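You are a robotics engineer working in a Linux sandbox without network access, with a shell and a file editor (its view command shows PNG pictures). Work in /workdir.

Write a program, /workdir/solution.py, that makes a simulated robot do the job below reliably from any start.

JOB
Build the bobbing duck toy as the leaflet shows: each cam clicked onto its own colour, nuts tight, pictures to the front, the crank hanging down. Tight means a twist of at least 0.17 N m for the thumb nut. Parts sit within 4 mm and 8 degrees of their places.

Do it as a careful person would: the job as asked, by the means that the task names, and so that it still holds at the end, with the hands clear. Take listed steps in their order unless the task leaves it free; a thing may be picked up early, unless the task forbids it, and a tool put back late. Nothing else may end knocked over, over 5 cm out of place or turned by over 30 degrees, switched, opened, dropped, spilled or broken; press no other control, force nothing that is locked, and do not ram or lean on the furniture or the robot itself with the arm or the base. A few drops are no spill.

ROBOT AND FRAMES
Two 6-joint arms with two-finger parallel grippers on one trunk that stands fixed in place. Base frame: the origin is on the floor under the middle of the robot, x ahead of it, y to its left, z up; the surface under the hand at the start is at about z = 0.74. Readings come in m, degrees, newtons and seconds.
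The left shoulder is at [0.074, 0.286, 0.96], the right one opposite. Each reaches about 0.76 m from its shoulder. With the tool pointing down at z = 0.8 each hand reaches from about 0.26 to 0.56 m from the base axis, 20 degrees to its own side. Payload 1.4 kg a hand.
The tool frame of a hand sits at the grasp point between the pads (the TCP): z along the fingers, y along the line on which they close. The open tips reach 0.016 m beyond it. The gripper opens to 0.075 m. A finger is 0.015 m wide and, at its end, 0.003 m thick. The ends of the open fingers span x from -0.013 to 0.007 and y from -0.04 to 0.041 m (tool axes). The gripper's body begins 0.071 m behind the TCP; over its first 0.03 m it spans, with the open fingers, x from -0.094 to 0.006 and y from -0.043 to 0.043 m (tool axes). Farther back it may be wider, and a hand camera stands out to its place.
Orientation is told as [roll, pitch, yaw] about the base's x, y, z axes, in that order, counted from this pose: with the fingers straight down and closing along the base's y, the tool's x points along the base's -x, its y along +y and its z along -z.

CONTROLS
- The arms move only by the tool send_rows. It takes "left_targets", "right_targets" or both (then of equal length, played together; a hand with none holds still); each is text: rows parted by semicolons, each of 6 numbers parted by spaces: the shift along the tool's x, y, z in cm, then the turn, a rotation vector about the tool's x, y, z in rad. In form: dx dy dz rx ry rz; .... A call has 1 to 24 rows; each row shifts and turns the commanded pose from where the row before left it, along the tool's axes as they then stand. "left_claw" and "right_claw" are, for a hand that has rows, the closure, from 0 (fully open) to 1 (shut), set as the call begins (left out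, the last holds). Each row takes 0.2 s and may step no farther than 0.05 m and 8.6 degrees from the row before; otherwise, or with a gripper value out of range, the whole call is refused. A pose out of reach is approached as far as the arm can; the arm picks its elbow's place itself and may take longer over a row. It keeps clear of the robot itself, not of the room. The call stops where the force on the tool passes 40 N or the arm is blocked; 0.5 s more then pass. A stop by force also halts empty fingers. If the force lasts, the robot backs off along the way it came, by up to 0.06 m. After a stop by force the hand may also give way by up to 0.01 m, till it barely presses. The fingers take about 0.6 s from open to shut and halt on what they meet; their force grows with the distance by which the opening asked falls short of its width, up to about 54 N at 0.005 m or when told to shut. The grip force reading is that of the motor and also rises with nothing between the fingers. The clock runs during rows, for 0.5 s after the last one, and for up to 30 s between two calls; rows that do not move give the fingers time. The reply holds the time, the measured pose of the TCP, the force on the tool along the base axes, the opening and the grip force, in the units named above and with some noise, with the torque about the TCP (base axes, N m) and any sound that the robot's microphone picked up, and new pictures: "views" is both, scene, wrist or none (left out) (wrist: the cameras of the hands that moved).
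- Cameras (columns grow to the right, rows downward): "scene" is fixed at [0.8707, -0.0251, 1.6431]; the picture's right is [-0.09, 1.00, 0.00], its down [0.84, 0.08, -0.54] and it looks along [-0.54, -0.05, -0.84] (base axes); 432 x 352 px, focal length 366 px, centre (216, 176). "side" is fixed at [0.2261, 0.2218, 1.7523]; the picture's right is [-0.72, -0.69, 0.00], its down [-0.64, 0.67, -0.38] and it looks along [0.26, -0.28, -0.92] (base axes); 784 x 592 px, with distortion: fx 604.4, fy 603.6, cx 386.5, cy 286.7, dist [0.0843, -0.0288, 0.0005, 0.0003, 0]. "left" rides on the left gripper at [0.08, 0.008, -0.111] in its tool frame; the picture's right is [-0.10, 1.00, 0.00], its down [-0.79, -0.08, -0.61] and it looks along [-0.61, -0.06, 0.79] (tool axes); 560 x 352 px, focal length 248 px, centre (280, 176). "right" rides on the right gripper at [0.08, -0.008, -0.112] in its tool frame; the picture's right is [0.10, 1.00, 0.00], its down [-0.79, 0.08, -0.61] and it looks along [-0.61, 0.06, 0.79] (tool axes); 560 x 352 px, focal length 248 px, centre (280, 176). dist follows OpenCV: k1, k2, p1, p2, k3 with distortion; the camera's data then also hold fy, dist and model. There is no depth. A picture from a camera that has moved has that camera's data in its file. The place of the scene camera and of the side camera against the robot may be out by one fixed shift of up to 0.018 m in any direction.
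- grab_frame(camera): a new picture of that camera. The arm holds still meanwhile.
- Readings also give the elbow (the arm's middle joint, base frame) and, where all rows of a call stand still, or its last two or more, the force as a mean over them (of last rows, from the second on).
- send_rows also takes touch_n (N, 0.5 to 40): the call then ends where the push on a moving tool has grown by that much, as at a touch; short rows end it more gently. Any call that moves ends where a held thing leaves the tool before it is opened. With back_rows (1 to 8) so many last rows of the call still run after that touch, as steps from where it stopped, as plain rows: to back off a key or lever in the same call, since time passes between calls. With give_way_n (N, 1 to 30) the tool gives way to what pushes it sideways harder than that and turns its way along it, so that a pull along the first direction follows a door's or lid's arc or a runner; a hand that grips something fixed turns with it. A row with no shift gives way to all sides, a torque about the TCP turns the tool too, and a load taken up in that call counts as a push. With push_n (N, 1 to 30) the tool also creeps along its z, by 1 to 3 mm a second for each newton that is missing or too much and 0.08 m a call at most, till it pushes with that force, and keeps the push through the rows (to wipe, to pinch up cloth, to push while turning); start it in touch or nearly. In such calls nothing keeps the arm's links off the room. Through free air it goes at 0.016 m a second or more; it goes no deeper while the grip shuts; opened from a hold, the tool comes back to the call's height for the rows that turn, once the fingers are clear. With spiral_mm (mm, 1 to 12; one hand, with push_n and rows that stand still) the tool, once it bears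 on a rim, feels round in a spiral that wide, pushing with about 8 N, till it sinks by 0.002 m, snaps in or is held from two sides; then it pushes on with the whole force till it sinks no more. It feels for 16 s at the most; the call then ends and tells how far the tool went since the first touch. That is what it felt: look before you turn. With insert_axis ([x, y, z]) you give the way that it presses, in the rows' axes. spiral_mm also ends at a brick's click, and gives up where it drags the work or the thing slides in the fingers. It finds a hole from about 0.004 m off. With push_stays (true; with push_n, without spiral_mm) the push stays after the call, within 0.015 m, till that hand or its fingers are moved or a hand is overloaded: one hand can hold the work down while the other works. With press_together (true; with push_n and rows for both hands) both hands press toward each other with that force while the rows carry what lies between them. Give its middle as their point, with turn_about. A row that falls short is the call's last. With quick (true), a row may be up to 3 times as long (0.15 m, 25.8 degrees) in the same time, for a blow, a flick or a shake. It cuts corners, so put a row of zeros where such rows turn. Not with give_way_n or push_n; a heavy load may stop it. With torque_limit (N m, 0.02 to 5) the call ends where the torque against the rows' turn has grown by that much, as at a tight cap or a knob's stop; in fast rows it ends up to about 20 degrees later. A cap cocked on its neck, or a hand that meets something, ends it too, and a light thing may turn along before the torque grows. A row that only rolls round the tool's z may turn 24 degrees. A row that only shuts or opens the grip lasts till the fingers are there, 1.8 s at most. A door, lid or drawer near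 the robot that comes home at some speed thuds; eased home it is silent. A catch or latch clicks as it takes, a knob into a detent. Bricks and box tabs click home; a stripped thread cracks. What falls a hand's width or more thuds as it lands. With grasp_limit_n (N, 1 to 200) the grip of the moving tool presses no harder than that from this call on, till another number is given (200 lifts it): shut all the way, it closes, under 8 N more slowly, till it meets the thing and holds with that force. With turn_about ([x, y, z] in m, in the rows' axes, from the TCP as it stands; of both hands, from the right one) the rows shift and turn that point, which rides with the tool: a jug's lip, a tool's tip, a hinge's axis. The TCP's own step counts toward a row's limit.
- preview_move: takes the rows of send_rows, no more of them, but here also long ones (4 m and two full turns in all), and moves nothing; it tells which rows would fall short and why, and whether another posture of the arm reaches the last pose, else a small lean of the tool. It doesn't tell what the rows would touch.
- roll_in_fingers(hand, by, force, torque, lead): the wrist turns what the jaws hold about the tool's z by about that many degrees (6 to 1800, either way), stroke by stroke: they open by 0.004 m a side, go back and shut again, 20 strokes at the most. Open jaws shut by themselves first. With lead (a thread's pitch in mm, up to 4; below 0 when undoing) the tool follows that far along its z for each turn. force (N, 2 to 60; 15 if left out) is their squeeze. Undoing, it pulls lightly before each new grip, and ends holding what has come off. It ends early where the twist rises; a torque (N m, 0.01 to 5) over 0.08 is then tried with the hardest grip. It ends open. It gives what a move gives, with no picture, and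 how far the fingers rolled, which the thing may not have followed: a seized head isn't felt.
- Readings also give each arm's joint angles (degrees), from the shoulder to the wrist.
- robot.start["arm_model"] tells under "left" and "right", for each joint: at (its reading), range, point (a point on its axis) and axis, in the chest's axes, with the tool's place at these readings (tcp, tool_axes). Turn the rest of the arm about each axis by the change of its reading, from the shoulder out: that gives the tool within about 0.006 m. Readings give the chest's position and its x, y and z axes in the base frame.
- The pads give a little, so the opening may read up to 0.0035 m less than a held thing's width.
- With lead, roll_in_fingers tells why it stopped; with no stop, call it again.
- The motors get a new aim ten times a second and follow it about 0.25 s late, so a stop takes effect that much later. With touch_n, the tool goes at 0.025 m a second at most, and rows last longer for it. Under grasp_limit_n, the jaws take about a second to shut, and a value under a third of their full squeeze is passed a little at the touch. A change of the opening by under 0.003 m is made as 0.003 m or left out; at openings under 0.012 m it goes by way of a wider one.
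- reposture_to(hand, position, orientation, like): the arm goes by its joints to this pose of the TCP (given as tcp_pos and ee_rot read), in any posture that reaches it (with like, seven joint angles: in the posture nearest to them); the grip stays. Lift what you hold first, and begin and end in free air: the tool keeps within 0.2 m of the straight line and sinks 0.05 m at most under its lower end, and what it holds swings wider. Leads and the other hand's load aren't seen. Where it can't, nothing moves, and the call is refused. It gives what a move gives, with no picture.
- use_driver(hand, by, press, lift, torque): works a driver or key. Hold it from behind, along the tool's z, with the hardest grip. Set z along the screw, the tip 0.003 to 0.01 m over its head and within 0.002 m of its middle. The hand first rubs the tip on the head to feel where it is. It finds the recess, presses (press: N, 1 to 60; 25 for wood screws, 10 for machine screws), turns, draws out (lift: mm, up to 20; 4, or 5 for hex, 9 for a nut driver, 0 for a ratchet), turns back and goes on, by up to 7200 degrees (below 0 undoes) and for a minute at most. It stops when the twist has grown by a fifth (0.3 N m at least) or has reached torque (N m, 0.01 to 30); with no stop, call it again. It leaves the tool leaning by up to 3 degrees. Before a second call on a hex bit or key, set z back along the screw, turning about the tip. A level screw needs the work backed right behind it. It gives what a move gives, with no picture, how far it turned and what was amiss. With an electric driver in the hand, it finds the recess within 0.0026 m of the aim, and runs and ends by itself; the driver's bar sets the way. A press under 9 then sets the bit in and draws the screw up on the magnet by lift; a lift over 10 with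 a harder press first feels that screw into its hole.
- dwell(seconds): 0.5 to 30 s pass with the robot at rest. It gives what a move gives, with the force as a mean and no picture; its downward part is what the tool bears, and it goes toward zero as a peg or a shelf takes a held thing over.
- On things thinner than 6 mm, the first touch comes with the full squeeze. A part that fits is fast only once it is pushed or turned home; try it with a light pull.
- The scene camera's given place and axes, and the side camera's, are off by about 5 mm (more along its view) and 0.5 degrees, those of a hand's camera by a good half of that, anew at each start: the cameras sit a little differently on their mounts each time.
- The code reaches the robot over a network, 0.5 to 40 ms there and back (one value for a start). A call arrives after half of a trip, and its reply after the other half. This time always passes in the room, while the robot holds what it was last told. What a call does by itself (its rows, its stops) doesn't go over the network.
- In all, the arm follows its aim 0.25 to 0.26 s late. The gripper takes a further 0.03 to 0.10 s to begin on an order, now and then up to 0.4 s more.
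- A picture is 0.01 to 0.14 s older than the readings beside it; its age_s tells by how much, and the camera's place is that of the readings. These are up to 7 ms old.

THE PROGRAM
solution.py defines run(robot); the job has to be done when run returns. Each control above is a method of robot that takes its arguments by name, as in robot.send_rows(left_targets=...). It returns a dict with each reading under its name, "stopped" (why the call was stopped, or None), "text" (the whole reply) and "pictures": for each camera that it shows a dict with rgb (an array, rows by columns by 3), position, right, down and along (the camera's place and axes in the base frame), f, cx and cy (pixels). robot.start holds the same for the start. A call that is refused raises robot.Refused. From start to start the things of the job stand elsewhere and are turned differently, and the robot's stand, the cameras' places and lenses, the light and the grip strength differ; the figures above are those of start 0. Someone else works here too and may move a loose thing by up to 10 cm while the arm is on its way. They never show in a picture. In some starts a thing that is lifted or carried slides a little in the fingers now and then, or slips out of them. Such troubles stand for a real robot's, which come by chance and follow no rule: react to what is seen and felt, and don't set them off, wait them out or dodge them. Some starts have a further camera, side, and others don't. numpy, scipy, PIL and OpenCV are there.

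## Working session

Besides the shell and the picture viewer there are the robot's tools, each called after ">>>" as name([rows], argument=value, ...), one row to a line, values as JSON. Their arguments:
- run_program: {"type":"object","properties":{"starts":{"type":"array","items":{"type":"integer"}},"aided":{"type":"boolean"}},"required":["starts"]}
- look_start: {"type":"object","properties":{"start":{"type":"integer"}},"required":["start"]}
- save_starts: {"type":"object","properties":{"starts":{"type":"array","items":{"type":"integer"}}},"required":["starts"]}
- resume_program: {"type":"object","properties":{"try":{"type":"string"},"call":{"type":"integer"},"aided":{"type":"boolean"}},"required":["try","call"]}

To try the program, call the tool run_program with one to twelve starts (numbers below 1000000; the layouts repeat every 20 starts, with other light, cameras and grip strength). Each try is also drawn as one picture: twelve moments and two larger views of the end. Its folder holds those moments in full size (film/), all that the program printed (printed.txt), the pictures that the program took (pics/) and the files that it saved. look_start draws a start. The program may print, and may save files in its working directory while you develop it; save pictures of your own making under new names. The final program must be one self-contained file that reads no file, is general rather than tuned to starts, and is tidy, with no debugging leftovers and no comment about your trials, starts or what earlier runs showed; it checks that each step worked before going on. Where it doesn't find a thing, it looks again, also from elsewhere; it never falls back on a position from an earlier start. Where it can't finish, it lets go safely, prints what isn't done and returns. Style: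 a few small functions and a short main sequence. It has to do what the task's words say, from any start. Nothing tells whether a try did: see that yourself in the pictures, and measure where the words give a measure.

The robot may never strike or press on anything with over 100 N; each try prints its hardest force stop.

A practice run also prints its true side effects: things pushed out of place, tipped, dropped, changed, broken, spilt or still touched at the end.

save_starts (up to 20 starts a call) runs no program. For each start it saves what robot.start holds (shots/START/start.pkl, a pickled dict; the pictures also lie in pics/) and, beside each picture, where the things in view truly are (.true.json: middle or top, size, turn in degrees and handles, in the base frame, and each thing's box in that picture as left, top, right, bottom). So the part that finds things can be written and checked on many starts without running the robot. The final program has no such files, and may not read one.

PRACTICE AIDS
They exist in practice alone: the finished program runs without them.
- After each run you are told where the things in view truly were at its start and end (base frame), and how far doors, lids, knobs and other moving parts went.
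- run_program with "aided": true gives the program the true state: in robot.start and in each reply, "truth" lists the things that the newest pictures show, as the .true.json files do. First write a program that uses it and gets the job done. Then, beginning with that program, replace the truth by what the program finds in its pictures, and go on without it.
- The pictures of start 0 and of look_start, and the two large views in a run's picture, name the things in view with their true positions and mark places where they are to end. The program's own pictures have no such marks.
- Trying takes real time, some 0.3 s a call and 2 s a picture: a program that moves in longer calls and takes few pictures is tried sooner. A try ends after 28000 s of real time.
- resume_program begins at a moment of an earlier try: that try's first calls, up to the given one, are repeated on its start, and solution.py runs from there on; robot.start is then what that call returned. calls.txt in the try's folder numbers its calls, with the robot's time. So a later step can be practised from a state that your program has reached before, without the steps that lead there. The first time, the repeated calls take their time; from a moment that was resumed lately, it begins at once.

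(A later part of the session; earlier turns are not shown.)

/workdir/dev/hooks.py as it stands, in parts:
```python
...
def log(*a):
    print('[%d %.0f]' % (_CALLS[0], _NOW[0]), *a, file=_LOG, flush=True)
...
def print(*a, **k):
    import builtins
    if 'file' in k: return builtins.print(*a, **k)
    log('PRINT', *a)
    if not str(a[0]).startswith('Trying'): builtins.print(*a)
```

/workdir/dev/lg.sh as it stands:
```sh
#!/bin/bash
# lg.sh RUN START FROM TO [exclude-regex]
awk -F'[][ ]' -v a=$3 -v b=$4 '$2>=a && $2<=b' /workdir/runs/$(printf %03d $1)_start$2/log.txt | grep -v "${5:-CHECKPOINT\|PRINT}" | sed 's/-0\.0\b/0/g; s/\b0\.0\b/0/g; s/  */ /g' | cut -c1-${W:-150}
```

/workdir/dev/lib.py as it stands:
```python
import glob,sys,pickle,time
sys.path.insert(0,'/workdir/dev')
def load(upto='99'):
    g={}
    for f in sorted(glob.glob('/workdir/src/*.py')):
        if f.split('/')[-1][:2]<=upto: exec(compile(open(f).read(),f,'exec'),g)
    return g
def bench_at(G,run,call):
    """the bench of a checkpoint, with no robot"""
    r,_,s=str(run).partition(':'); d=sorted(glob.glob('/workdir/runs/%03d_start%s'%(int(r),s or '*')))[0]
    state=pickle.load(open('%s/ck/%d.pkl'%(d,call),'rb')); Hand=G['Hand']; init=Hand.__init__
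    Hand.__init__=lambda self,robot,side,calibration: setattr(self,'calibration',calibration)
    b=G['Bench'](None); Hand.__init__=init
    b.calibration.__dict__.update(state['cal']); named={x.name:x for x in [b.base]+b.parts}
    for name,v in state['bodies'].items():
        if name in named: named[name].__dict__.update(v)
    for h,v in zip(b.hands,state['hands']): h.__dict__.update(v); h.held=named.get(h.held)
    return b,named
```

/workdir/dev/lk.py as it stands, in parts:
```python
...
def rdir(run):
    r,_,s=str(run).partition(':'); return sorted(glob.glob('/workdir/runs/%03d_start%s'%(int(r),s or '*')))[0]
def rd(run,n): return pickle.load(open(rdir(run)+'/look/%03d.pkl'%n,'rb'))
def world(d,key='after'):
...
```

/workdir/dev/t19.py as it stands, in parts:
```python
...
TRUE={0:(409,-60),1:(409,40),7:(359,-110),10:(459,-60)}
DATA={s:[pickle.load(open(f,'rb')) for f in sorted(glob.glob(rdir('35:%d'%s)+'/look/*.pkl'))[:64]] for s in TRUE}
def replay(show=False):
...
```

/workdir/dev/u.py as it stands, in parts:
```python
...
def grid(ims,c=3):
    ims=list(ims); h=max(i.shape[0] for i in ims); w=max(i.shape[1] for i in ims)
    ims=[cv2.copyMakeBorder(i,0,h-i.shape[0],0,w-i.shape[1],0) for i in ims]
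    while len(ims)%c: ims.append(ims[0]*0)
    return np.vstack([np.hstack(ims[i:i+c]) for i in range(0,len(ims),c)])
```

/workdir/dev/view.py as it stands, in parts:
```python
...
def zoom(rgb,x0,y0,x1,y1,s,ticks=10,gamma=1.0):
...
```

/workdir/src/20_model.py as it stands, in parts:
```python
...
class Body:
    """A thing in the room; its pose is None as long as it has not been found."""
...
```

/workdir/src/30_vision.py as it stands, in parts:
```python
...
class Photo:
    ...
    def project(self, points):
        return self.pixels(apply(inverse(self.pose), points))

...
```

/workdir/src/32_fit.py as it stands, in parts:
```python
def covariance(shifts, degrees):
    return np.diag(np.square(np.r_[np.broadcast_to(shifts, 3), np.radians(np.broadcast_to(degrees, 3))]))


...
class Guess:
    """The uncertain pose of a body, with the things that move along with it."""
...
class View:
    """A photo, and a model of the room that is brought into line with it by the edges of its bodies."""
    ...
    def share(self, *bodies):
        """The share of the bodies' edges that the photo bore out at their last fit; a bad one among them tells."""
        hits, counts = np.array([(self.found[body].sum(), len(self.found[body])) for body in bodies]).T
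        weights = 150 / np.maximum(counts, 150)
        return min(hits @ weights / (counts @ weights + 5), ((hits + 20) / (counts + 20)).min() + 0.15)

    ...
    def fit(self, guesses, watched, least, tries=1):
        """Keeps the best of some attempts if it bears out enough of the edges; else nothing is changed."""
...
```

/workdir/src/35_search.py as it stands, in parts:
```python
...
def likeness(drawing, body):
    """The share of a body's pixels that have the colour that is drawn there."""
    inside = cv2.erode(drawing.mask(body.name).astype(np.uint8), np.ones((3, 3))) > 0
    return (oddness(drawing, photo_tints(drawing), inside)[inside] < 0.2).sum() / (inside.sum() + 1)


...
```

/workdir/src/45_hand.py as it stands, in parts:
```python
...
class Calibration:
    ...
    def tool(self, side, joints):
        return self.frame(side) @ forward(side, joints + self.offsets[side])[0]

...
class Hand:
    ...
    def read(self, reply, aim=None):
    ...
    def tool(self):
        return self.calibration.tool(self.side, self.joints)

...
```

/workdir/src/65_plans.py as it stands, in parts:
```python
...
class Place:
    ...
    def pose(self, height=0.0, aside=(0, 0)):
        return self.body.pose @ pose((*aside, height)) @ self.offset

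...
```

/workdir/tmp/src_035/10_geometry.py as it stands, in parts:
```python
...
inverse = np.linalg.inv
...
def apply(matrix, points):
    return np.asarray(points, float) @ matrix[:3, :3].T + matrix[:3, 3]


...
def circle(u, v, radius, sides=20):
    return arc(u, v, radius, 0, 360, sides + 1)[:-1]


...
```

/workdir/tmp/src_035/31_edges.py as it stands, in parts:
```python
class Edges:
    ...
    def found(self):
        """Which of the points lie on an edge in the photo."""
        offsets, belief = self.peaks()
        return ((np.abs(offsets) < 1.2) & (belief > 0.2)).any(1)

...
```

```bash
cd /workdir && W=150 dev/lg.sh 36 7 585 700 "CHECKPOINT\|PRINT" | head -100
```

```text
[585 1020] press 22 ((0, -1.5, 0),) (-1.0 1.1 4.0 | -2.3 -0.6 0.2) -> (-1.9 1.8 2.7 | -2.2 -1.7 0.3) [-0.3, 0.8, 23.4]
[586 1021] press 22 ((1.5, 0, 0),) (-1.9 1.8 2.7 | -2.2 -1.7 0.3) -> (-1.8 0.9 4.2 | -1.5 -1.5 0.2) [-1.6, 2.9, 21.3]
[587 1023] press 22 ((-1.5, 0, 0),) (-1.8 0.9 4.2 | -1.5 -1.5 0.2) -> (-1.6 2.0 2.7 | -2.3 -1.9 0.2) [1.7, -2.3, 23.0]
[587 1023] slide_in -> False (-1.6 2.0 2.7 | -2.3 -1.9 0.2)
[589 1026] LOOK 85 l (-0.2 -0.4 0.1 | 0 0 0) 0.91/478 0.97/80 0.96/68 
[589 1026] fit teal wave ok 0.83/138 (0.1 0.1 -0.2 | -0.5 0.3 -0.8) s2
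[589 1026] fit pond deck ok 0.81/265 (-1.2 2.1 -0.3 | 0 0.2 0.2) s6
[590 1027] slide_in [0. 0.8] from (-0.3 0.7 16.2 | -0.1 -0.1 0)
[593 1031] press 8 ((0, 0, 0),) (-0.4 1.4 6.3 | -0.1 -0.2 0) -> (-0.4 1.0 5.6 | -0.4 -0.4 0) [-1.6, 3.6, 8.4]
[594 1032] press 8 ((0, 1.5, 0),) (-0.4 1.0 5.6 | -0.4 -0.4 0) -> (-0.7 0.7 5.8 | -0.3 0.2 -0.1) [-3.5, 4.9, 6.9]
[595 1033] press 8 ((0, -1.5, 0),) (-0.7 0.7 5.8 | -0.3 0.2 -0.1) -> (-0.7 0.5 5.8 | -0.7 -0.8 -0.1) [1.5, 0.1, 10.8]
[596 1034] press 8 ((1.5, 0, 0),) (-0.7 0.5 5.8 | -0.7 -0.8 -0.1) -> (-0.8 0.2 6.2 | 0 -0.5 -0.1) [1.3, 0.8, 10.4]
[597 1035] press 8 ((-1.5, 0, 0),) (-0.8 0.2 6.2 | 0 -0.5 -0.1) -> (-1.3 0.3 5.5 | -0.9 -1.0 -0.2) [0.7, -0.7, 11.1]
[598 1036] press 15 ((0, 0, 0),) (-1.3 0.3 5.5 | -0.9 -1.0 -0.2) -> (-1.1 0 5.1 | -1.2 -1.1 0) [-2.7, 5.7, 14.6]
[599 1038] press 15 ((0, 1.5, 0),) (-1.1 0 5.1 | -1.2 -1.1 0) -> (-0.8 0.3 4.9 | -1.2 -0.1 0) [-4.0, 4.2, 14.8]
[600 1039] press 15 ((0, -1.5, 0),) (-0.8 0.3 4.9 | -1.2 -0.1 0) -> (-1.2 -0.2 4.9 | -1.8 -0.9 0.1) [0.6, 0.3, 17.5]
[601 1040] press 15 ((1.5, 0, 0),) (-1.2 -0.2 4.9 | -1.8 -0.9 0.1) -> (-1.0 -0.5 5.4 | -0.8 -0.5 0.2) [0.5, -0.1, 17.2]
[602 1041] press 15 ((-1.5, 0, 0),) (-1.0 -0.5 5.4 | -0.8 -0.5 0.2) -> (-0.3 0.5 5.1 | -1.9 -0.6 0.3) [0.4, -1.1, 17.6]
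[603 1042] press 22 ((0, 0, 0),) (-0.3 0.5 5.1 | -1.9 -0.6 0.3) -> (-1.4 1.5 3.8 | -1.7 -0.5 0.3) [-1.3, 3.2, 22.4]
[604 1044] press 22 ((0, 1.5, 0),) (-1.4 1.5 3.8 | -1.7 -0.5 0.3) -> (-1.6 0.7 4.0 | -1.5 0.2 0.2) [-2.3, 3.9, 21.7]
[605 1045] press 22 ((0, -1.5, 0),) (-1.6 0.7 4.0 | -1.5 0.2 0.2) -> (-2.5 1.6 2.7 | -1.4 -1.1 0.2) [-0.3, -0.1, 23.0]
[606 1046] press 22 ((1.5, 0, 0),) (-2.5 1.6 2.7 | -1.4 -1.1 0.2) -> (-2.2 1.2 4.1 | -0.4 -0.6 0.1) [-1.7, 3.1, 22.0]
[607 1047] press 22 ((-1.5, 0, 0),) (-2.2 1.2 4.1 | -0.4 -0.6 0.1) -> (-1.9 2.0 2.3 | -1.3 -1.2 0.2) [0, 0.4, 23.3]
[607 1047] slide_in -> False (-1.9 2.0 2.3 | -1.3 -1.2 0.2)
[609 1050] LOOK 86 l (0.1 0.4 -0.1 | 0.1 0 0) 0.91/483 0.98/81 0.97/66 
[609 1050] fit teal wave ok 0.87/127 (0.1 0 -0.2 | -0.5 0.4 -0.8) s2
[609 1050] fit pond deck ok 0.78/263 (-1.2 2.0 -0.2 | 0 0.2 0.2) s5
[610 1051] slide_in [-0. -0.8] from (0.1 -0.3 15.3 | 0.1 -0.3 0.1)
[613 1056] press 8 ((0, 0, 0),) (-0.3 0.6 6.1 | 0.5 0.1 0.1) -> (-0.3 0.2 5.4 | 0.2 0 0) [-2.7, 3.9, 7.3]
[614 1057] press 8 ((0, 1.5, 0),) (-0.3 0.2 5.4 | 0.2 0 0) -> (-0.2 0 5.6 | 0.4 1.0 0) [-3.1, 4.3, 7.9]
[615 1058] press 8 ((0, -1.5, 0),) (-0.2 0 5.6 | 0.4 1.0 0) -> (-0.2 0.1 5.6 | 0.2 -0.1 0) [1.7, -1.1, 10.7]
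[616 1059] press 8 ((1.5, 0, 0),) (-0.2 0.1 5.6 | 0.2 -0.1 0) -> (-0.3 0 5.8 | 1.0 0 0) [-2.7, 4.7, 7.9]
[617 1060] press 8 ((-1.5, 0, 0),) (-0.3 0 5.8 | 1.0 0 0) -> (-0.8 -0.2 5.5 | -0.1 -0.4 -0.1) [1.8, -0.6, 11.1]
[618 1061] press 15 ((0, 0, 0),) (-0.8 -0.2 5.5 | -0.1 -0.4 -0.1) -> (-0.5 -0.6 5.1 | -0.2 -0.5 -0.1) [-1.2, 2.0, 15.6]
[619 1062] press 15 ((0, 1.5, 0),) (-0.5 -0.6 5.1 | -0.2 -0.5 -0.1) -> (-0.8 -0.9 4.9 | -0.2 0.4 -0.1) [-1.8, 4.3, 14.9]
[620 1064] press 15 ((0, -1.5, 0),) (-0.8 -0.9 4.9 | -0.2 0.4 -0.1) -> (-0.6 -0.7 4.9 | -0.8 -0.4 -0.1) [0.7, 0.5, 16.7]
[621 1065] press 15 ((1.5, 0, 0),) (-0.6 -0.7 4.9 | -0.8 -0.4 -0.1) -> (-0.6 -0.8 5.1 | 0.1 0.1 -0.2) [-1.8, 4.6, 15.7]
[622 1066] press 15 ((-1.5, 0, 0),) (-0.6 -0.8 5.1 | 0.1 0.1 -0.2) -> (-1.2 -1.0 4.9 | -0.8 -0.3 -0.1) [0.1, 0.3, 17.2]
[623 1067] press 22 ((0, 0, 0),) (-1.2 -1.0 4.9 | -0.8 -0.3 -0.1) -> (-2.3 -0.1 3.0 | -0.8 -0.1 -0.2) [-1.7, 2.2, 22.4]
[624 1068] press 22 ((0, 1.5, 0),) (-2.3 -0.1 3.0 | -0.8 -0.1 -0.2) -> (-1.1 0.5 3.4 | -0.8 0.7 -0.1) [-1.1, 1.6, 21.7]
[625 1069] press 22 ((0, -1.5, 0),) (-1.1 0.5 3.4 | -0.8 0.7 -0.1) -> (-1.7 0.9 2.4 | -0.5 -0.3 -0.2) [-0.1, 0.9, 22.9]
[626 1070] press 22 ((1.5, 0, 0),) (-1.7 0.9 2.4 | -0.5 -0.3 -0.2) -> (-1.6 0.5 3.8 | 0.3 0.2 -0.2) [-0.2, 3.4, 20.6]
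[627 1072] press 22 ((-1.5, 0, 0),) (-1.6 0.5 3.8 | 0.3 0.2 -0.2) -> (-1.7 1.2 2.3 | -0.4 -0.2 -0.2) [0.2, -0.8, 23.6]
[627 1072] slide_in -> False (-1.7 1.2 2.3 | -0.4 -0.2 -0.2)
[629 1074] LOOK 87 l (0.4 0.1 0.1 | 0 0 0) 0.92/477 0.98/81 1.00/63 
[629 1074] fit teal wave ok 0.90/130 (0 0 -0.3 | -0.7 0.4 -0.8) s3
[629 1074] fit pond deck ok 0.84/263 (-1.0 1.9 -0.2 | 0 0.1 0.2) s5
[630 1076] slide_in [0.8 0. ] from (0.8 0.1 14.9 | 0.1 -0.1 0)
[633 1080] press 8 ((0, 0, 0),) (-0.2 0.5 5.5 | 0.1 0.1 0) -> (0.2 0 4.8 | -0.1 0 -0.1) [-2.9, 4.9, 8.2]
[634 1081] press 8 ((0, 1.5, 0),) (0.2 0 4.8 | -0.1 0 -0.1) -> (-0.1 0 4.8 | 0 1.1 -0.1) [-2.4, 4.3, 8.0]
[635 1082] press 8 ((0, -1.5, 0),) (-0.1 0 4.8 | 0 1.1 -0.1) -> (-0.1 -0.3 5.2 | -0.2 0.2 -0.1) [1.5, -1.3, 10.9]
[636 1083] press 8 ((1.5, 0, 0),) (-0.1 -0.3 5.2 | -0.2 0.2 -0.1) -> (-0.2 -0.4 5.1 | 0.6 0.6 -0.1) [-4.2, 6.1, 7.9]
[637 1084] press 8 ((-1.5, 0, 0),) (-0.2 -0.4 5.1 | 0.6 0.6 -0.1) -> (-0.5 -0.4 4.9 | -0.7 0.2 -0.1) [1.4, -1.0, 10.6]
[638 1086] press 15 ((0, 0, 0),) (-0.5 -0.4 4.9 | -0.7 0.2 -0.1) -> (-0.1 -0.8 4.5 | -0.8 0.1 -0.2) [0.6, -0.9, 15.9]
[639 1087] press 15 ((0, 1.5, 0),) (-0.1 -0.8 4.5 | -0.8 0.1 -0.2) -> (-0.3 -0.9 4.2 | -0.8 0.8 -0.2) [-3.0, 3.4, 14.7]
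[640 1088] press 15 ((0, -1.5, 0),) (-0.3 -0.9 4.2 | -0.8 0.8 -0.2) -> (-0.2 -0.5 4.3 | -0.9 -0.3 -0.2) [-0.9, 2.0, 16.7]
[641 1089] press 15 ((1.5, 0, 0),) (-0.2 -0.5 4.3 | -0.9 -0.3 -0.2) -> (-0.2 -0.6 4.6 | -0.2 0.1 -0.3) [-2.5, 4.0, 14.2]
[642 1090] press 15 ((-1.5, 0, 0),) (-0.2 -0.6 4.6 | -0.2 0.1 -0.3) -> (-0.8 -0.7 4.5 | -1.0 0 -0.2) [0.9, -1.3, 16.2]
[643 1091] press 22 ((0, 0, 0),) (-0.8 -0.7 4.5 | -1.0 0 -0.2) -> (-1.4 0.7 2.6 | -0.8 0.1 -0.3) [-2.1, 1.1, 23.2]
[644 1092] press 22 ((0, 1.5, 0),) (-1.4 0.7 2.6 | -0.8 0.1 -0.3) -> (-0.4 0.9 3.3 | -0.8 1.0 -0.2) [-1.0, 2.7, 22.1]
[645 1094] press 22 ((0, -1.5, 0),) (-0.4 0.9 3.3 | -0.8 1.0 -0.2) -> (-1.5 1.1 2.3 | -0.6 0.2 -0.3) [-0.3, 1.3, 23.6]
[646 1095] press 22 ((1.5, 0, 0),) (-1.5 1.1 2.3 | -0.6 0.2 -0.3) -> (-1.0 0.4 3.6 | -0.1 0.5 -0.3) [-1.3, 3.6, 21.6]
[647 1096] press 22 ((-1.5, 0, 0),) (-1.0 0.4 3.6 | -0.1 0.5 -0.3) -> (-0.8 1.3 2.0 | -1.0 0 -0.2) [0.1, -1.4, 23.6]
[647 1096] slide_in -> False (-0.8 1.3 2.0 | -1.0 0 -0.2)
[649 1099] LOOK 88 l (-0.4 0 -0.2 | 0 0 -0.1) 0.91/474 0.99/82 0.97/65 
[649 1099] fit teal wave ok 0.86/129 (0.1 0 -0.2 | -0.6 0.3 -0.8) s3
[649 1099] fit pond deck ok 0.83/268 (-1.1 2.0 -0.3 | 0 0.2 0.2) s5
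[652 1102] slide_in [-0.8 0. ] from (-1.3 0 15.0 | 0.2 0 -0.1)
[655 1106] press 8 ((0, 0, 0),) (-0.3 -0.9 5.4 | -0.2 -0.2 0.1) -> (-0.3 -1.1 4.8 | -0.3 -0.3 0) [-1.3, 2.5, 8.4]
[656 1107] press 8 ((0, 1.5, 0),) (-0.3 -1.1 4.8 | -0.3 -0.3 0) -> (-0.4 -1.3 4.7 | -0.2 0.7 0) [-3.3, 3.6, 7.2]
[657 1108] press 8 ((0, -1.5, 0),) (-0.4 -1.3 4.7 | -0.2 0.7 0) -> (-0.8 -1.7 4.6 | -0.5 0.1 -0.1) [2.0, -0.9, 11.3]
[658 1109] press 8 ((1.5, 0, 0),) (-0.8 -1.7 4.6 | -0.5 0.1 -0.1) -> (-0.7 -1.8 4.6 | 0.2 0.4 -0.1) [-2.1, 4.4, 8.9]
[659 1110] press 8 ((-1.5, 0, 0),) (-0.7 -1.8 4.6 | 0.2 0.4 -0.1) -> (-0.1 -1.3 4.6 | -0.9 0.2 0) [1.0, -1.1, 11.7]
[660 1112] press 15 ((0, 0, 0),) (-0.1 -1.3 4.6 | -0.9 0.2 0) -> (-0.1 -1.8 4.0 | -1.1 0.2 -0.1) [-2.3, 3.5, 15.2]
[661 1113] press 15 ((0, 1.5, 0),) (-0.1 -1.8 4.0 | -1.1 0.2 -0.1) -> (-0.2 -1.7 4.0 | -1.0 1.3 -0.1) [-2.7, 4.3, 14.5]
[662 1114] press 15 ((0, -1.5, 0),) (-0.2 -1.7 4.0 | -1.0 1.3 -0.1) -> (-0.2 -1.9 4.3 | -1.3 0.3 -0.1) [1.0, -0.7, 18.0]
[663 1115] press 15 ((1.5, 0, 0),) (-0.2 -1.9 4.3 | -1.3 0.3 -0.1) -> (-0.5 -2.1 4.6 | -0.2 1.0 -0.1) [-0.5, 2.9, 16.2]
[664 1116] press 15 ((-1.5, 0, 0),) (-0.5 -2.1 4.6 | -0.2 1.0 -0.1) -> (0.2 -1.6 4.2 | -1.3 0.7 -0.1) [1.0, -1.0, 17.6]
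[665 1117] press 22 ((0, 0, 0),) (0.2 -1.6 4.2 | -1.3 0.7 -0.1) -> (-0.9 -0.5 2.7 | -1.1 0.8 -0.1) [-2.0, 2.6, 22.4]
[666 1119] press 22 ((0, 1.5, 0),) (-0.9 -0.5 2.7 | -1.1 0.8 -0.1) -> (-0.9 -1.0 3.2 | -1.1 1.5 -0.1) [-2.7, 3.1, 22.4]
[667 1120] press 22 ((0, -1.5, 0),) (-0.9 -1.0 3.2 | -1.1 1.5 -0.1) -> (-1.3 -0.4 2.0 | -1.1 0.7 -0.2) [0.5, 1.3, 23.7]
[668 1121] press 22 ((1.5, 0, 0),) (-1.3 -0.4 2.0 | -1.1 0.7 -0.2) -> (-1.3 -0.9 3.4 | -0.5 1.1 -0.2) [-2.1, 3.5, 23.0]
[669 1122] press 22 ((-1.5, 0, 0),) (-1.3 -0.9 3.4 | -0.5 1.1 -0.2) -> (-0.8 0 1.9 | -1.4 0.5 -0.1) [-0.8, 0.2, 22.8]
[669 1122] slide_in -> False (-0.8 0 1.9 | -1.4 0.5 -0.1)
[671 1125] LOOK 89 l (-0.1 -0.2 0.1 | 0 0 0) 0.89/471 0.96/82 0.98/64 
[671 1125] fit teal wave ok 0.80/135 (0.1 0.1 -0.2 | -0.5 0.2 -0.7) s2
[671 1125] fit pond deck ok 0.90/266 (-1.0 1.9 -0.3 | 0 0.1 0.1) s5
[673 1127] slide_in [0. 0.] from (0.3 -0.1 14.9 | 0 0.1 0)
[677 1133] press 8 ((0, 0, 0),) (-0.6 0.6 5.0 | -0.1 0 0) -> (-0.2 0.4 4.7 | -0.1 -0.1 -0.1) [0.1, 0.9, 10.6]
[678 1134] press 8 ((0, 1.5, 0),) (-0.2 0.4 4.7 | -0.1 -0.1 -0.1) -> (0.2 0.4 4.9 | -0.2 0.9 0) [0, -0.5, 9.6]
[679 1135] press 8 ((0, -1.5, 0),) (0.2 0.4 4.9 | -0.2 0.9 0) -> (-0.4 0.2 4.6 | -0.7 0.4 -0.1) [2.2, -2.5, 11.5]
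[680 1136] press 8 ((1.5, 0, 0),) (-0.4 0.2 4.6 | -0.7 0.4 -0.1) -> (-0.5 0.2 4.7 | 0.2 0.7 -0.1) [-2.2, 4.0, 9.0]
[681 1137] press 8 ((-1.5, 0, 0),) (-0.5 0.2 4.7 | 0.2 0.7 -0.1) -> (-0.8 0 4.6 | -0.9 0.4 -0.1) [2.3, -2.6, 11.4]
[682 1139] press 15 ((0, 0, 0),) (-0.8 0 4.6 | -0.9 0.4 -0.1) -> (-0.6 -0.6 3.8 | -1.2 0.2 -0.1) [-0.1, 2.7, 17.6]
[683 1140] press 15 ((0, 1.5, 0),) (-0.6 -0.6 3.8 | -1.2 0.2 -0.1) -> (-0.9 -0.7 3.7 | -1.3 1.4 -0.1) [-0.1, 1.3, 16.7]
[684 1141] press 15 ((0, -1.5, 0),) (-0.9 -0.7 3.7 | -1.3 1.4 -0.1) -> (-0.5 -0.4 3.7 | -1.3 0.7 -0.1) [0.1, 0.7, 16.8]
[685 1142] press 15 ((1.5, 0, 0),) (-0.5 -0.4 3.7 | -1.3 0.7 -0.1) -> (-0.4 -0.4 4.0 | -0.5 1.0 -0.1) [-1.0, 2.9, 15.5]
[686 1143] press 15 ((-1.5, 0, 0),) (-0.4 -0.4 4.0 | -0.5 1.0 -0.1) -> (-0.4 -0.1 3.9 | -1.6 1.0 -0.1) [0.8, -1.3, 17.8]
[687 1144] press 22 ((0, 0, 0),) (-0.4 -0.1 3.9 | -1.6 1.0 -0.1) -> (-1.0 0.1 3.3 | -1.6 0.9 -0.1) [-2.0, 4.1, 21.5]
[688 1146] press 22 ((0, 1.5, 0),) (-1.0 0.1 3.3 | -1.6 0.9 -0.1) -> (-1.1 0.6 2.7 | -1.3 2.1 -0.1) [-2.2, 2.3, 21.6]
```

```bash
cd /workdir && grep -n "carry teal" runs/036_start7/log.txt | head -1; W=150 dev/lg.sh 36 7 520 575 "CHECKPOINT\|PRINT\|press" | head -40; cd dev; python3 lk.py 36:7 81,82,83,84,85,91 100 40 460 300 1.4
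```

```text
294:[507 918] CHECKPOINT carry teal wave call 507
[520 944] LOOK 81 l (0.6 1.5 -2.4 | 0.5 0 -0.1) 0.91/484 0.96/80 1.00/59 
[520 944] fit teal wave ok 0.96/139 (0.2 -0.1 0 | 0.3 -0.1 -0.5) s2
[520 944] fit pond deck ok 0.83/258 (-1.1 2.0 -0.2 | 0 0.1 0.1) s5
[522 946] LOOK 82 l (0.3 0.2 -0.5 | 0 0 0) 0.91/486 0.96/80 0.98/59 
[522 946] fit teal wave ok 0.89/136 (0 -0.1 0 | 0.3 0.4 -0.6) s2
[522 946] fit pond deck ok 0.80/276 (-1.2 2.0 -0.2 | 0 0.1 0.1) s5
[528 951] slide_in [0. 0.] from (-0.6 -0.1 14.2 | 0.1 0.1 0)
[545 972] slide_in -> False (-3.5 1.5 3.2 | -5.8 -2.1 0.1)
[547 974] LOOK 83 l (0.8 0.7 0.4 | 0 0 0.2) 0.89/433 0.97/80 0.94/64 
[547 974] fit teal wave ok 0.72/154 (0.1 -0.1 0.2 | -0.4 0.2 -0.6) s2
[547 974] fit pond deck ok 0.77/256 (-1.2 2.5 -0.3 | 0 0.1 -0.1) s6
[548 976] slide_in [0. 0.] from (-0.6 0.5 16.2 | -0.4 0 0.1)
[565 996] slide_in -> False (-2.9 2.7 3.3 | -4.3 -2.5 -0.3)
[567 999] LOOK 84 l (0.1 -0.1 -0.1 | 0 0 0) 0.91/459 0.98/81 0.97/66 
[567 999] fit teal wave ok 0.73/164 (0 0.2 -0.3 | -1.1 0.4 -0.7) s3
[567 999] fit pond deck ok 0.81/250 (-1.2 2.3 -0.3 | 0 0.1 0) s6
[570 1002] slide_in [0. 0.] from (-0.4 0.3 16.1 | -0.1 0 -0.2)
```

View /workdir/tmp/a.png

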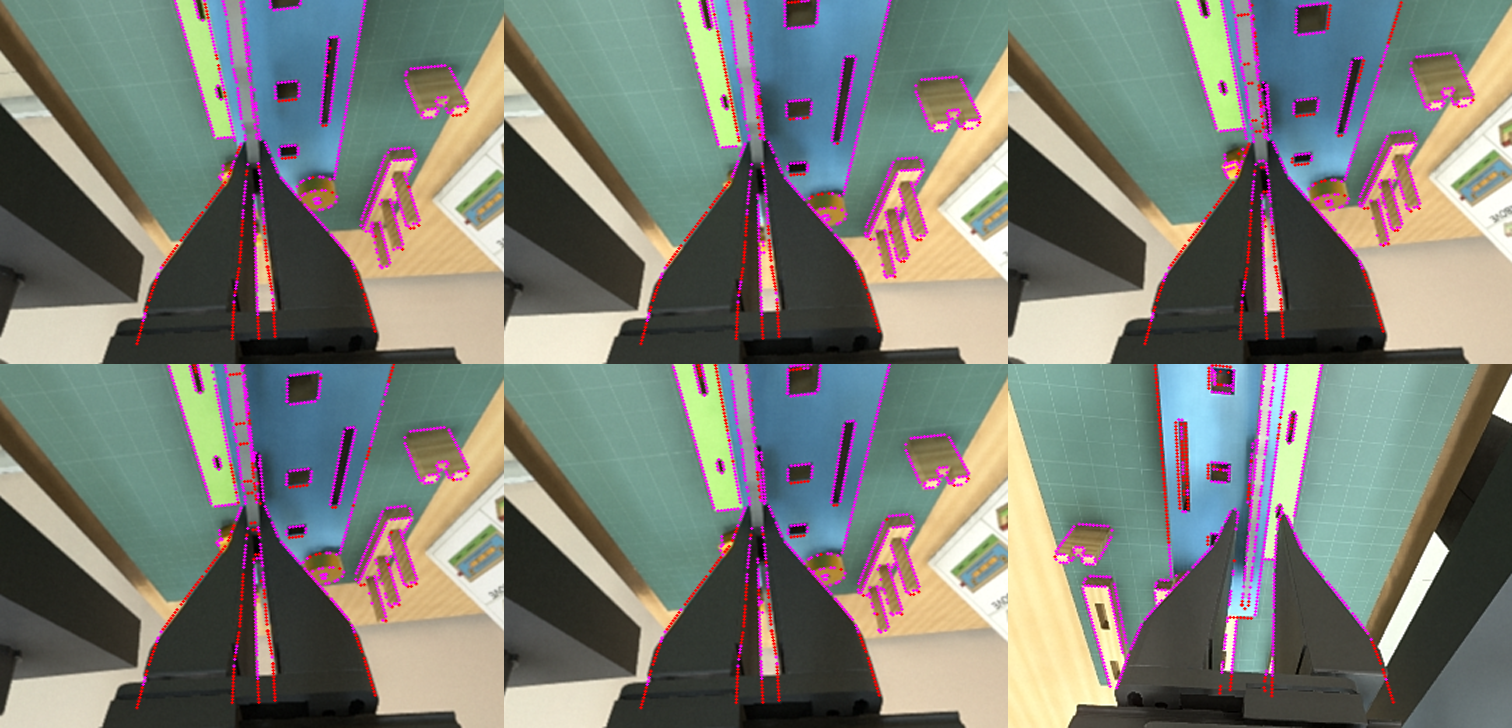

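```bash
cd /workdir && W=150 dev/lg.sh 36 7 507 520; cd dev; python3 - <<'E'
from lk import *
import json
for s in range(20):
    p=pickle.load(open('/workdir/shots/%d/start.pkl'%s,'rb'))['pictures']
    print(s,[(k,round(v['f'],1),v['cx'],v['cy'],'dist' in v) for k,v in p.items() if k in('left','right')],end=' | ')
print()
for n in (79,80,81,82,85,91):
    d=rd('36:7',n); ph,B=world(d)
    v=View(ph,list(B.values()))
    for names in (['mat','racks'],['pond deck','left nut','right nut'],['base'],['teal wave']):
        before=ph.pose; tool=Body('t',None,ph.pose@inverse(d['mount'])); t0=tool.pose
        g=Guess(tool,covariance(4,0.3),[ph])
        ok=v.fit([g],[B[k] for k in names],0.5,3)
        print(n,names[0],ok,'%.2f'%v.share(*[B[k] for k in names]),sum(len(v.found[B[k]]) for k in names),(tool.pose-t0)[:3,3].round(1),np.sqrt(np.diag(g.doubt))[:3].round(1))
        ph.pose=before
    print('likeness deck',likeness(v.drawing,B['pond deck']))
E
```

```text
[507 918] take teal wave left w4 lean 20 leeway 28
[512 930] LOOK 79 l (0.7 -0.4 1.2 | 0.4 0.2 0.2) 0.89/504 0.99/491 1.00/25 base(-0.1 1.0 0 | 0 0 0.1) 
[512 930] fit teal wave ok 0.97/145 (-0.2 0.2 0 | 0 0.2 0) s1
[514 933] LOOK 80 l (-0.1 -0.6 0.1 | 0 0 0) 0.88/377 0.99/545 0.96/27 
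[514 933] fit teal wave ok 0.88/184 (0 0.2 0 | 0 0.3 0.1) s1
[518 938] take -> width 3.4/3.4 grasp off (0.2 0 0.7 | 0 0.1 0)
[518 938] put teal wave -> pond deck (-19.0 0 16.0 | 0 0 0)
[520 944] LOOK 81 l (0.6 1.5 -2.4 | 0.5 0 -0.1) 0.91/484 0.96/80 1.00/59 
[520 944] fit teal wave ok 0.96/139 (0.2 -0.1 0 | 0.3 -0.1 -0.5) s2
[520 944] fit pond deck ok 0.83/258 (-1.1 2.0 -0.2 | 0 0.1 0.1) s5
0 [('right', 248.2, 280.0, 176.0, False), ('left', 248.2, 280.0, 176.0, False)] | 1 [('right', 248.2, 280.0, 176.0, False), ('left', 248.2, 280.0, 176.0, False)] | 2 [('right', 248.2, 280.0, 176.0, False), ('left', 248.2, 280.0, 176.0, False)] | 3 [('right', 248.2, 280.0, 176.0, False), ('left', 248.2, 280.0, 176.0, False)] | 4 [('right', 248.2, 280.0, 176.0, False), ('left', 248.2, 280.0, 176.0, False)] | 5 [('right', 248.2, 280.0, 176.0, False), ('left', 248.2, 280.0, 176.0, False)] | 6 [('right', 248.2, 280.0, 176.0, False), ('left', 248.2, 280.0, 176.0, False)] | 7 [('right', 248.2, 280.0, 176.0, False), ('left', 248.2, 280.0, 176.0, False)] | 8 [('right', 248.2, 280.0, 176.0, False), ('left', 248.2, 280.0, 176.0, False)] | 9 [('right', 248.2, 280.0, 176.0, False), ('left', 248.2, 280.0, 176.0, False)] | 10 [('right', 248.2, 280.0, 176.0, False), ('left', 248.2, 280.0, 176.0, False)] | 11 [('right', 248.2, 280.0, 176.0, False), ('left', 248.2, 280.0, 176.0, False)] | 12 [('right', 248.2, 280.0, 176.0, False), ('left', 248.2, 280.0, 176.0, False)] | 13 [('right', 248.2, 280.0, 176.0, False), ('left', 248.2, 280.0, 176.0, False)] | 14 [('right', 248.2, 280.0, 176.0, False), ('left', 248.2, 280.0, 176.0, False)] | 15 [('right', 248.2, 280.0, 176.0, False), ('left', 248.2, 280.0, 176.0, False)] | 16 [('right', 248.2, 280.0, 176.0, False), ('left', 248.2, 280.0, 176.0, False)] | 17 [('right',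 248.2, 280.0, 176.0, False), ('left', 248.2, 280.0, 176.0, False)] | 18 [('right', 248.2, 280.0, 176.0, False), ('left', 248.2, 280.0, 176.0, False)] | 19 [('right', 248.2, 280.0, 176.0, False), ('left', 248.2, 280.0, 176.0, False)] | 
79 mat True 0.92 997 [ 0.  -0.1  0. ] [0.1 0.1 0.1]
79 pond deck False 0.41 46 [0. 0. 0.] [4. 4. 4.]
79 base True 0.83 25 [ 0.1 -0.2  0.3] [2.5 1.6 2.7]
79 teal wave True 0.97 145 [-0.2 -1.5 -1.3] [2.  0.2 2.4]
likeness deck 0.43478260869565216
80 mat True 0.92 918 [ 0. -0. -0.] [0.1 0.1 0.1]
80 pond deck False 0.00 0 [0. 0. 0.] [4. 4. 4.]
80 base True 0.63 30 [4.1 0.2 0.1] [2.9 1.4 2.5]
80 teal wave True 0.93 186 [-0.1 -0.4 -0.8] [0.3 0.1 1.2]
likeness deck 0.0
81 mat True 0.90 574 [ 0.1 -0.1  0.1] [0.3 0.5 0.2]
81 pond deck True 0.94 283 [-0.2  0.8  1.7] [0.2 0.3 0.3]
81 base True 0.92 54 [-0.1  0.   0.1] [1.  0.8 1.5]
81 teal wave True 0.96 145 [-0.1 -0.  -0.2] [0.3 0.2 1.8]
likeness deck 0.17421683046683048
82 mat True 0.91 570 [ 0.3 -0.1 -0. ] [0.3 0.4 0.2]
82 pond deck True 0.90 294 [-0.4  0.8  1.7] [0.1 0.2 0.3]
82 base True 0.92 56 [-0.1  0.1  0.3] [1.  0.8 1.5]
82 teal wave True 0.90 133 [-0.2 -0.5 -1.2] [0.3 0.2 1.5]
likeness deck 0.24890601528312978
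85 mat True 0.91 561 [ 0.1 -0.1  0. ] [0.3 0.5 0.2]
85 pond deck True 0.94 305 [-0.5  0.5  1.6] [0.1 0.2 0.3]
85 base True 0.89 67 [-0.   0.2  0.4] [1.  0.8 1.4]
85 teal wave True 0.88 136 [ 0.  -1.5  1.2] [0.3 0.2 1.6]
likeness deck 0.25252100840336134
91 mat True 0.95 746 [0.1 0.2 0.1] [0.3 0.4 0.2]
91 pond deck True 0.81 331 [ 0.9 -1.   1.9] [0.3 0.3 0.4]
91 base True 0.88 59 [-0.1  0.2 -0.4] [1.1 0.9 2.2]
91 teal wave True 0.92 156 [-0.2 -0.1 -2.2] [0.4 0.2 3. ]
likeness deck 0.8369617034800572
```

```bash
cd /workdir && for s in 1 7 10 13 16; do echo "== $s"; grep -A14 "take .* wave" runs/036_start$s/log.txt | grep -v "fit pond\|LOOK\|CHECK" | head -$([ $s = 1 -o $s = 7 ] && echo 11 || echo 16) | sed 's/-0\.0\b/0/g; s/\b0\.0\b/0/g; s/  */ /g' | cut -c1-140; done
```

```text
== 1
[684 1167] take teal wave left w4 lean 10 leeway 21
[689 1181] fit teal wave ok 0.81/160 (0 0.1 0 | 0 0 0) s0
[692 1184] fit teal wave ok 0.89/229 (0 0.2 0 | 0 0 0) s0
[698 1191] take -> width 3.2/3.2 grasp off (1.1 0 -0.5 | 0 -0.2 0)
[698 1191] put teal wave -> pond deck (-19.0 0 16.0 | 0 0 0)
[700 1197] fit teal wave ok 0.96/145 (0 -0.2 0 | 0.1 0.3 -0.3) s1
[703 1200] fit teal wave ok 0.85/157 (0 -0.1 0.1 | 0.2 0.2 -0.3) s1
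[709 1205] slide_in [0. 0.] from (-0.2 1.5 13.4 | 0.3 0.2 0)
[712 1209] press 8 ((0, 0, 0),) (-0.4 0.8 -0.4 | 0 0.1 0) -> (-0.8 0.3 -4.0 | -0.1 0.3 0.1) [-2.7, 2.3, 3.4]
--
[716 1213] take navy wave left w4 lean 10 leeway 20
== 7
[507 918] take teal wave left w4 lean 20 leeway 28
[512 930] fit teal wave ok 0.97/145 (-0.2 0.2 0 | 0 0.2 0) s1
[514 933] fit teal wave ok 0.88/184 (0 0.2 0 | 0 0.3 0.1) s1
[518 938] take -> width 3.4/3.4 grasp off (0.2 0 0.7 | 0 0.1 0)
[518 938] put teal wave -> pond deck (-19.0 0 16.0 | 0 0 0)
[520 944] fit teal wave ok 0.96/139 (0.2 -0.1 0 | 0.3 -0.1 -0.5) s2
[522 946] fit teal wave ok 0.89/136 (0 -0.1 0 | 0.3 0.4 -0.6) s2
[528 951] slide_in [0. 0.] from (-0.6 -0.1 14.2 | 0.1 0.1 0)
[531 955] press 8 ((0, 0, 0),) (-0.6 -0.4 9.2 | -0.4 -0.1 0) -> (-0.6 -0.5 8.6 | -0.8 -0.4 0) [-2.5, 3.6, 7.3]
--
[695 1154] take teal wave right w4 lean 2 leeway 19
== 10
[625 1048] take teal wave left w4 lean 40 leeway 19
[630 1061] fit teal wave ok 0.89/146 (0 0.7 0 | -0.1 0 0) s1
[633 1065] fit teal wave ok 0.76/129 (0 0.1 0 | 0 0 0) s0
[639 1072] take -> width 3.2/3.2 grasp off (-0.7 0 -1.4 | 0 0.3 0)
[639 1072] put teal wave -> pond deck (-19.0 0 16.0 | 0 0 0)
[641 1076] fit teal wave ok 0.85/95 (0 -0.1 0.5 | 1.2 0.2 -0.3) s2
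[643 1079] fit teal wave ok 0.85/96 (0 -0.1 0.4 | 1.2 0.1 -0.2) s2
[647 1082] slide_in [0. 0.] from (-0.2 0.9 15.4 | -0.1 0 0)
[650 1087] press 8 ((0, 0, 0),) (-0.9 0.1 -0.3 | -0.1 0.1 -0.1) -> (1.7 1.5 -0.8 | 0.5 -0.6 0.2) [-1.5, -0.3, 7.2]
--
[654 1091] take navy wave left w4 lean 50 leeway 11
[657 1098] fit navy wave ok 0.91/105 (-0.1 0.9 0 | -0.1 0 -0.2) s1
[660 1101] fit navy wave ok 0.70/79 (-0.1 -1.0 0 | 0 0 0.1) s1
[666 1109] take -> width 3.2/3.2 grasp off (-3.1 0 -3.4 | 0 0.2 0)
[666 1109] put navy wave -> pond deck (19.0 0 16.0 | 0 0 0)
[668 1114] fit navy wave ok 0.75/63 (0 -0.1 0 | -0.1 0.1 -0.4) s1
== 13
[548 964] take teal wave left w4 lean 20 leeway 23
[552 976] fit teal wave ok 0.97/147 (0 0.4 0 | 0 0.1 0) s0
[554 979] fit teal wave ok 0.97/168 (0 0 0 | 0 0.2 0.1) s1
[558 984] take -> width 3.2/3.2 grasp off (-0.3 0 -0.3 | 0 0 0)
[558 984] put teal wave -> pond deck (-19.0 0 16.0 | 0 0 0)
[560 989] fit teal wave ok 0.92/144 (0.2 -0.2 0 | -0.2 -0.2 -0.3) s2
[563 992] fit teal wave ok 0.85/134 (0.1 -0.2 0 | -0.3 0.1 -0.4) s1
[565 994] slide_in [0. 0.] from (-0.2 0.8 15.0 | 0.2 0.1 -0.1)
[567 997] press 2 () (0.1 -0.4 10.6 | 0.2 0.3 0.3) -> (-0.2 0.3 3.7 | 0.4 0.4 0.2) [-1.7, 1.2, 0.6]
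--
[573 1004] take navy wave left w4 lean 30 leeway 17
[576 1010] fit navy wave ok 0.91/132 (0.1 0.6 0 | 0 0 0) s0
[578 1013] fit navy wave ok 0.82/125 (0 -0.4 0 | 0 0.1 0.1) s0
[582 1018] take -> width 3.2/3.2 grasp off (0.3 0 -0.9 | 0 0.1 0)
[582 1018] put navy wave -> pond deck (19.0 0 16.0 | 0 0 0)
[584 1022] fit navy wave ok 0.88/96 (0 0 -0.1 | -0.3 0.1 -0.4) s1
== 16
[563 974] take teal wave left w4 lean 0 leeway 28
[566 981] fit teal wave ok 0.96/165 (0 0.2 0 | 0 0.1 0.1) s1
[568 983] fit teal wave ok 0.95/191 (0 0 0 | 0 0.1 0) s0
[574 990] take -> width 3.4/3.4 grasp off (0 0 1.0 | 0 0 0)
[574 990] put teal wave -> pond deck (-19.0 0 16.0 | 0 0 0)
[576 995] fit teal wave ok 0.96/133 (-0.1 -0.2 0.1 | -0.3 0.1 -0.1) s1
[579 998] fit teal wave ok 0.96/132 (-0.1 -0.2 0 | -0.3 0.7 0) s2
[582 1000] slide_in [0. 0.] from (-0.2 -0.1 15.7 | 0.1 -0.1 -0.1)
[585 1004] press 8 ((0, 0, 0),) (0.1 0.2 -0.8 | 0.1 -0.1 -0.1) -> (-0.6 0 -1.1 | -0.2 0 -0.1) [2.0, -2.8, 9.5]
--
[589 1009] take navy wave left w4 lean 0 leeway 23
[592 1016] fit navy wave ok 0.95/125 (0.1 0.2 0 | 0 0.1 0) s0
[594 1018] fit navy wave ok 0.94/151 (-0.1 0 0 | 0 0.1 0) s0
[600 1025] take -> width 3.1/3.1 grasp off (-0.7 0 -0.5 | 0 0 0)
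[600 1025] put navy wave -> pond deck (19.0 0 16.0 | 0 0 0)
[602 1030] fit navy wave ok 0.95/95 (-0.2 -0.2 0 | -0.2 0.5 -0.3) s1
```

```bash
cd /workdir/dev; python3 - <<'E'
from lk import *
ims=[]
for run,n in (('36:7',80),('36:7',81),('36:7',83),('36:7',85),('36:13',None),('36:1',None)):
    if n is None:
        for k in range(60,140):
            d=rd(run,k)
            if d['held']=='teal wave': n=k; break
    d=rd(run,n); ph,B=world(d); print(run,n)
    im=zoom(ph.rgb,245,0,305,260,3.4,0,1)
    c=apply(B['teal wave'].pose,B['teal wave'].shape.corners); 
    for p in ph.project(c): cv2.circle(im,tuple(int(v) for v in np.round(((p+.5-(245,0))*3.4-.5)*8)),12,(0,0,255),-1,cv2.LINE_AA,3)
    ims.append(im)
cv2.imwrite('/workdir/tmp/a.png',grid(ims,6))
E
```

```text
36:7 80
36:7 81
36:7 83
36:7 85
36:13 80
36:1 95
```

View /workdir/tmp/a.png

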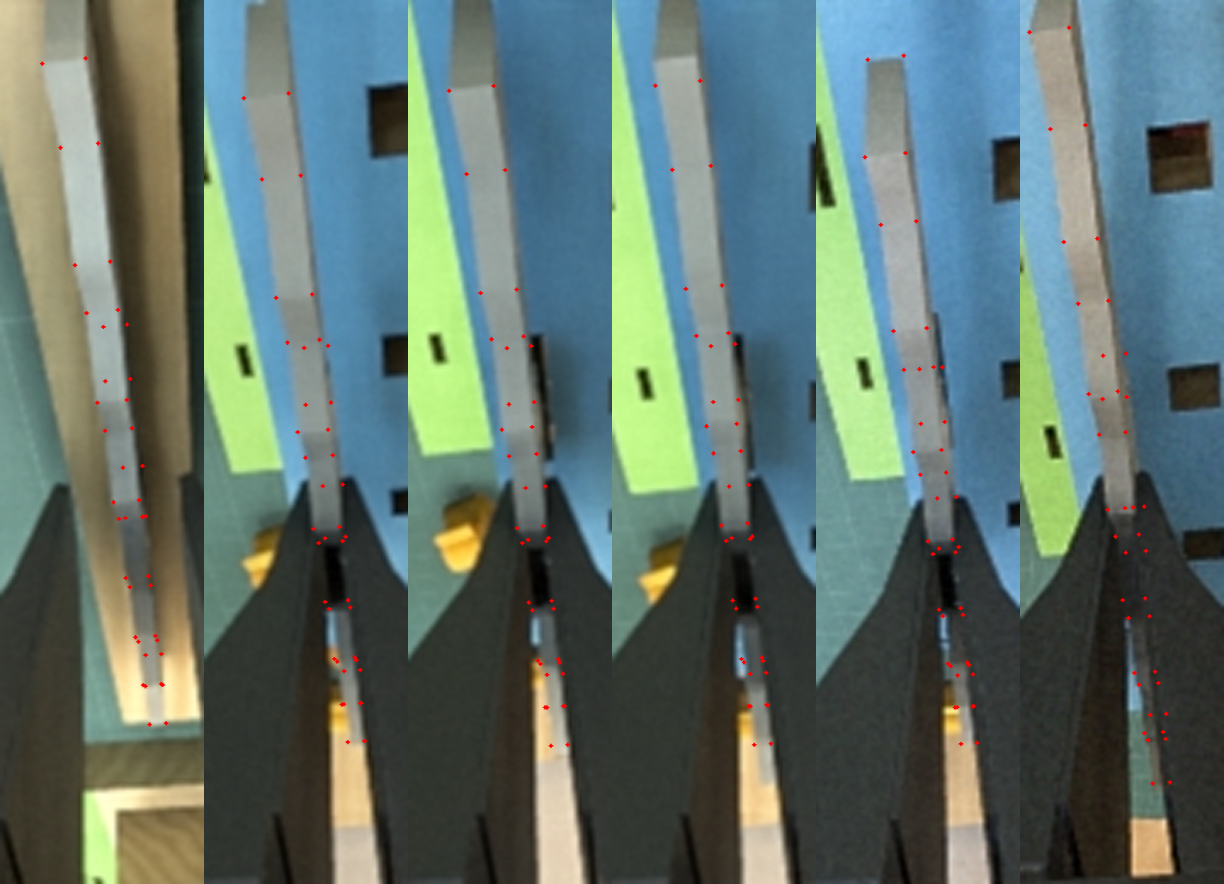

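```bash
cd /workdir/dev; cat > t22.py <<'E'
from lk import *
import re
for run in ('36:7','36:13','36:1','36:16'):
    L=open(rdir(run)+'/log.txt').read(); t=[int(x) for x in re.findall(r'CHECKPOINT tighten .* call (\d+)',L)]
    print(run,t)
    rows=[]
    for f in sorted(glob.glob(rdir(run)+'/look/*.pkl')):
        d=pickle.load(open(f,'rb'))
        if 'pond deck' not in d['mounted'] or d['n']%2: continue
        ph,B=world(d); deck=B['pond deck']; deck.pose=B['base'].pose@deck.goal
        v=View(ph,list(B.values())); p0=deck.pose
        g=Guess(deck,covariance((2,2,2),(.3,.3,.5)))
        if v.fit([g],[deck],0.75,2) and len(v.found[deck])>230 and np.sqrt(g.doubt[2,2])<.45:
            rows.append('%d%s%s'%(d['call'],d['side'][0],str(g.total[:3].round(1)).replace(' ',',').replace(',,',',')))
    print(*rows[:22])
E
python3 t22.py
```

```text
36:7 [236, 380]
251l[,0.1,-0.2,-0.2] 269l[-0.2,-0.2,-0.1] 285l[-0.3,-0.2,-0.1] 302l[-0.2,-0.3,-0.1] 322l[-0.2,-0.2,-0.2] 370r[-0.4,0.6,-0.1] 380r[-0.3,0.6,0.,] 385r[-0.3,0.5,-0.2] 403r[-0.4,0.6,-0.2] 421r[-0.5,0.6,-0.3] 439r[-0.4,0.5,-0.3] 458r[-0.3,0.6,-0.1] 493r[-0.4,0.6,-0.2] 522l[-0.6,0.5,-0.4] 567l[-0.5,0.4,-0.6] 609l[-0.5,0.4,-0.5] 649l[-0.4,0.4,-0.5] 695l[-0.6,0.4,-0.3] 703r[-0.7,0.7,-0.3] 710r[-0.8,0.6,-0.3] 752r[-0.8,0.8,0.1] 797r[-0.8,0.6,0.,]
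36:13 [260, 414]
246r[-0.5,0.1,0.2] 260r[-0.4,-0.1,0.2] 305l[-0.4,-0.8,0.3] 324l[-0.4,-0.8,0.2] 343l[-0.4,-0.6,0.2] 375l[-0.3,-0.,,0.2] 405r[-0.2,0.4,-0.,] 417r[-0.,,0.5,-0.,] 431r[-0.1,0.4,-0.1] 451r[-0.,,0.4,-0.1] 472r[-0.2,0.6,-0.2] 491r[-0.2,0.4,-0.2] 514r[-0.2,0.4,-0.2] 560l[-0.6,0.9,0.,] 573l[-0.6,0.7,-0.3] 638r[,0.4,0.5,-0.4] 656r[,0.3,0.6,-0.4] 670r[,0.3,0.5,-0.4] 685r[,0.3,0.5,-0.3] 709r[,0.3,0.5,-0.3] 725r[-0.6,0.5,-0.,] 742r[-0.6,0.5,-0.1]
36:1 [352, 513, 565]
321l[-0.4,1.2,0.4] 450l[-0.1,-0.,,0.2] 502r[-0.3,0.8,0.1] 513r[-0.4,0.7,0.,] 522l[-0.4,0.6,0.,] 703l[-1.,,1.2,-0.1] 784l[-0.7,1.9,-0.1] 844l[-0.7,1.4,-0.6] 898l[-0.7,2.,,1.3] 905l[-0.6,2.2,1.8] 922l[-0.6,0.9,-0.6] 1015l[-0.6,1.3,-0.5]
36:16 [274, 432]
281l[-0.6,-0.2,-0.1] 300l[-0.6,-0.2,0.2] 319l[-0.5,-0.2,0.1] 338l[-0.3,-0.2,0.1] 355l[-0.4,-0.1,0.1] 389l[-0.3,0.7,0.1] 439l[-0.8,0.5,0.1] 460l[-0.7,0.6,-0.2] 579l[-0.8,0.6,-0.1] 637r[,0.5,0.7,-1.3] 670r[,0.6,0.5,-0.8] 682r[,0.3,0.9,-0.7] 694r[-0.7,0.7,-0.5] 726r[-0.2,0.9,-0.8] 749l[-0.9,0.6,-0.2]
```

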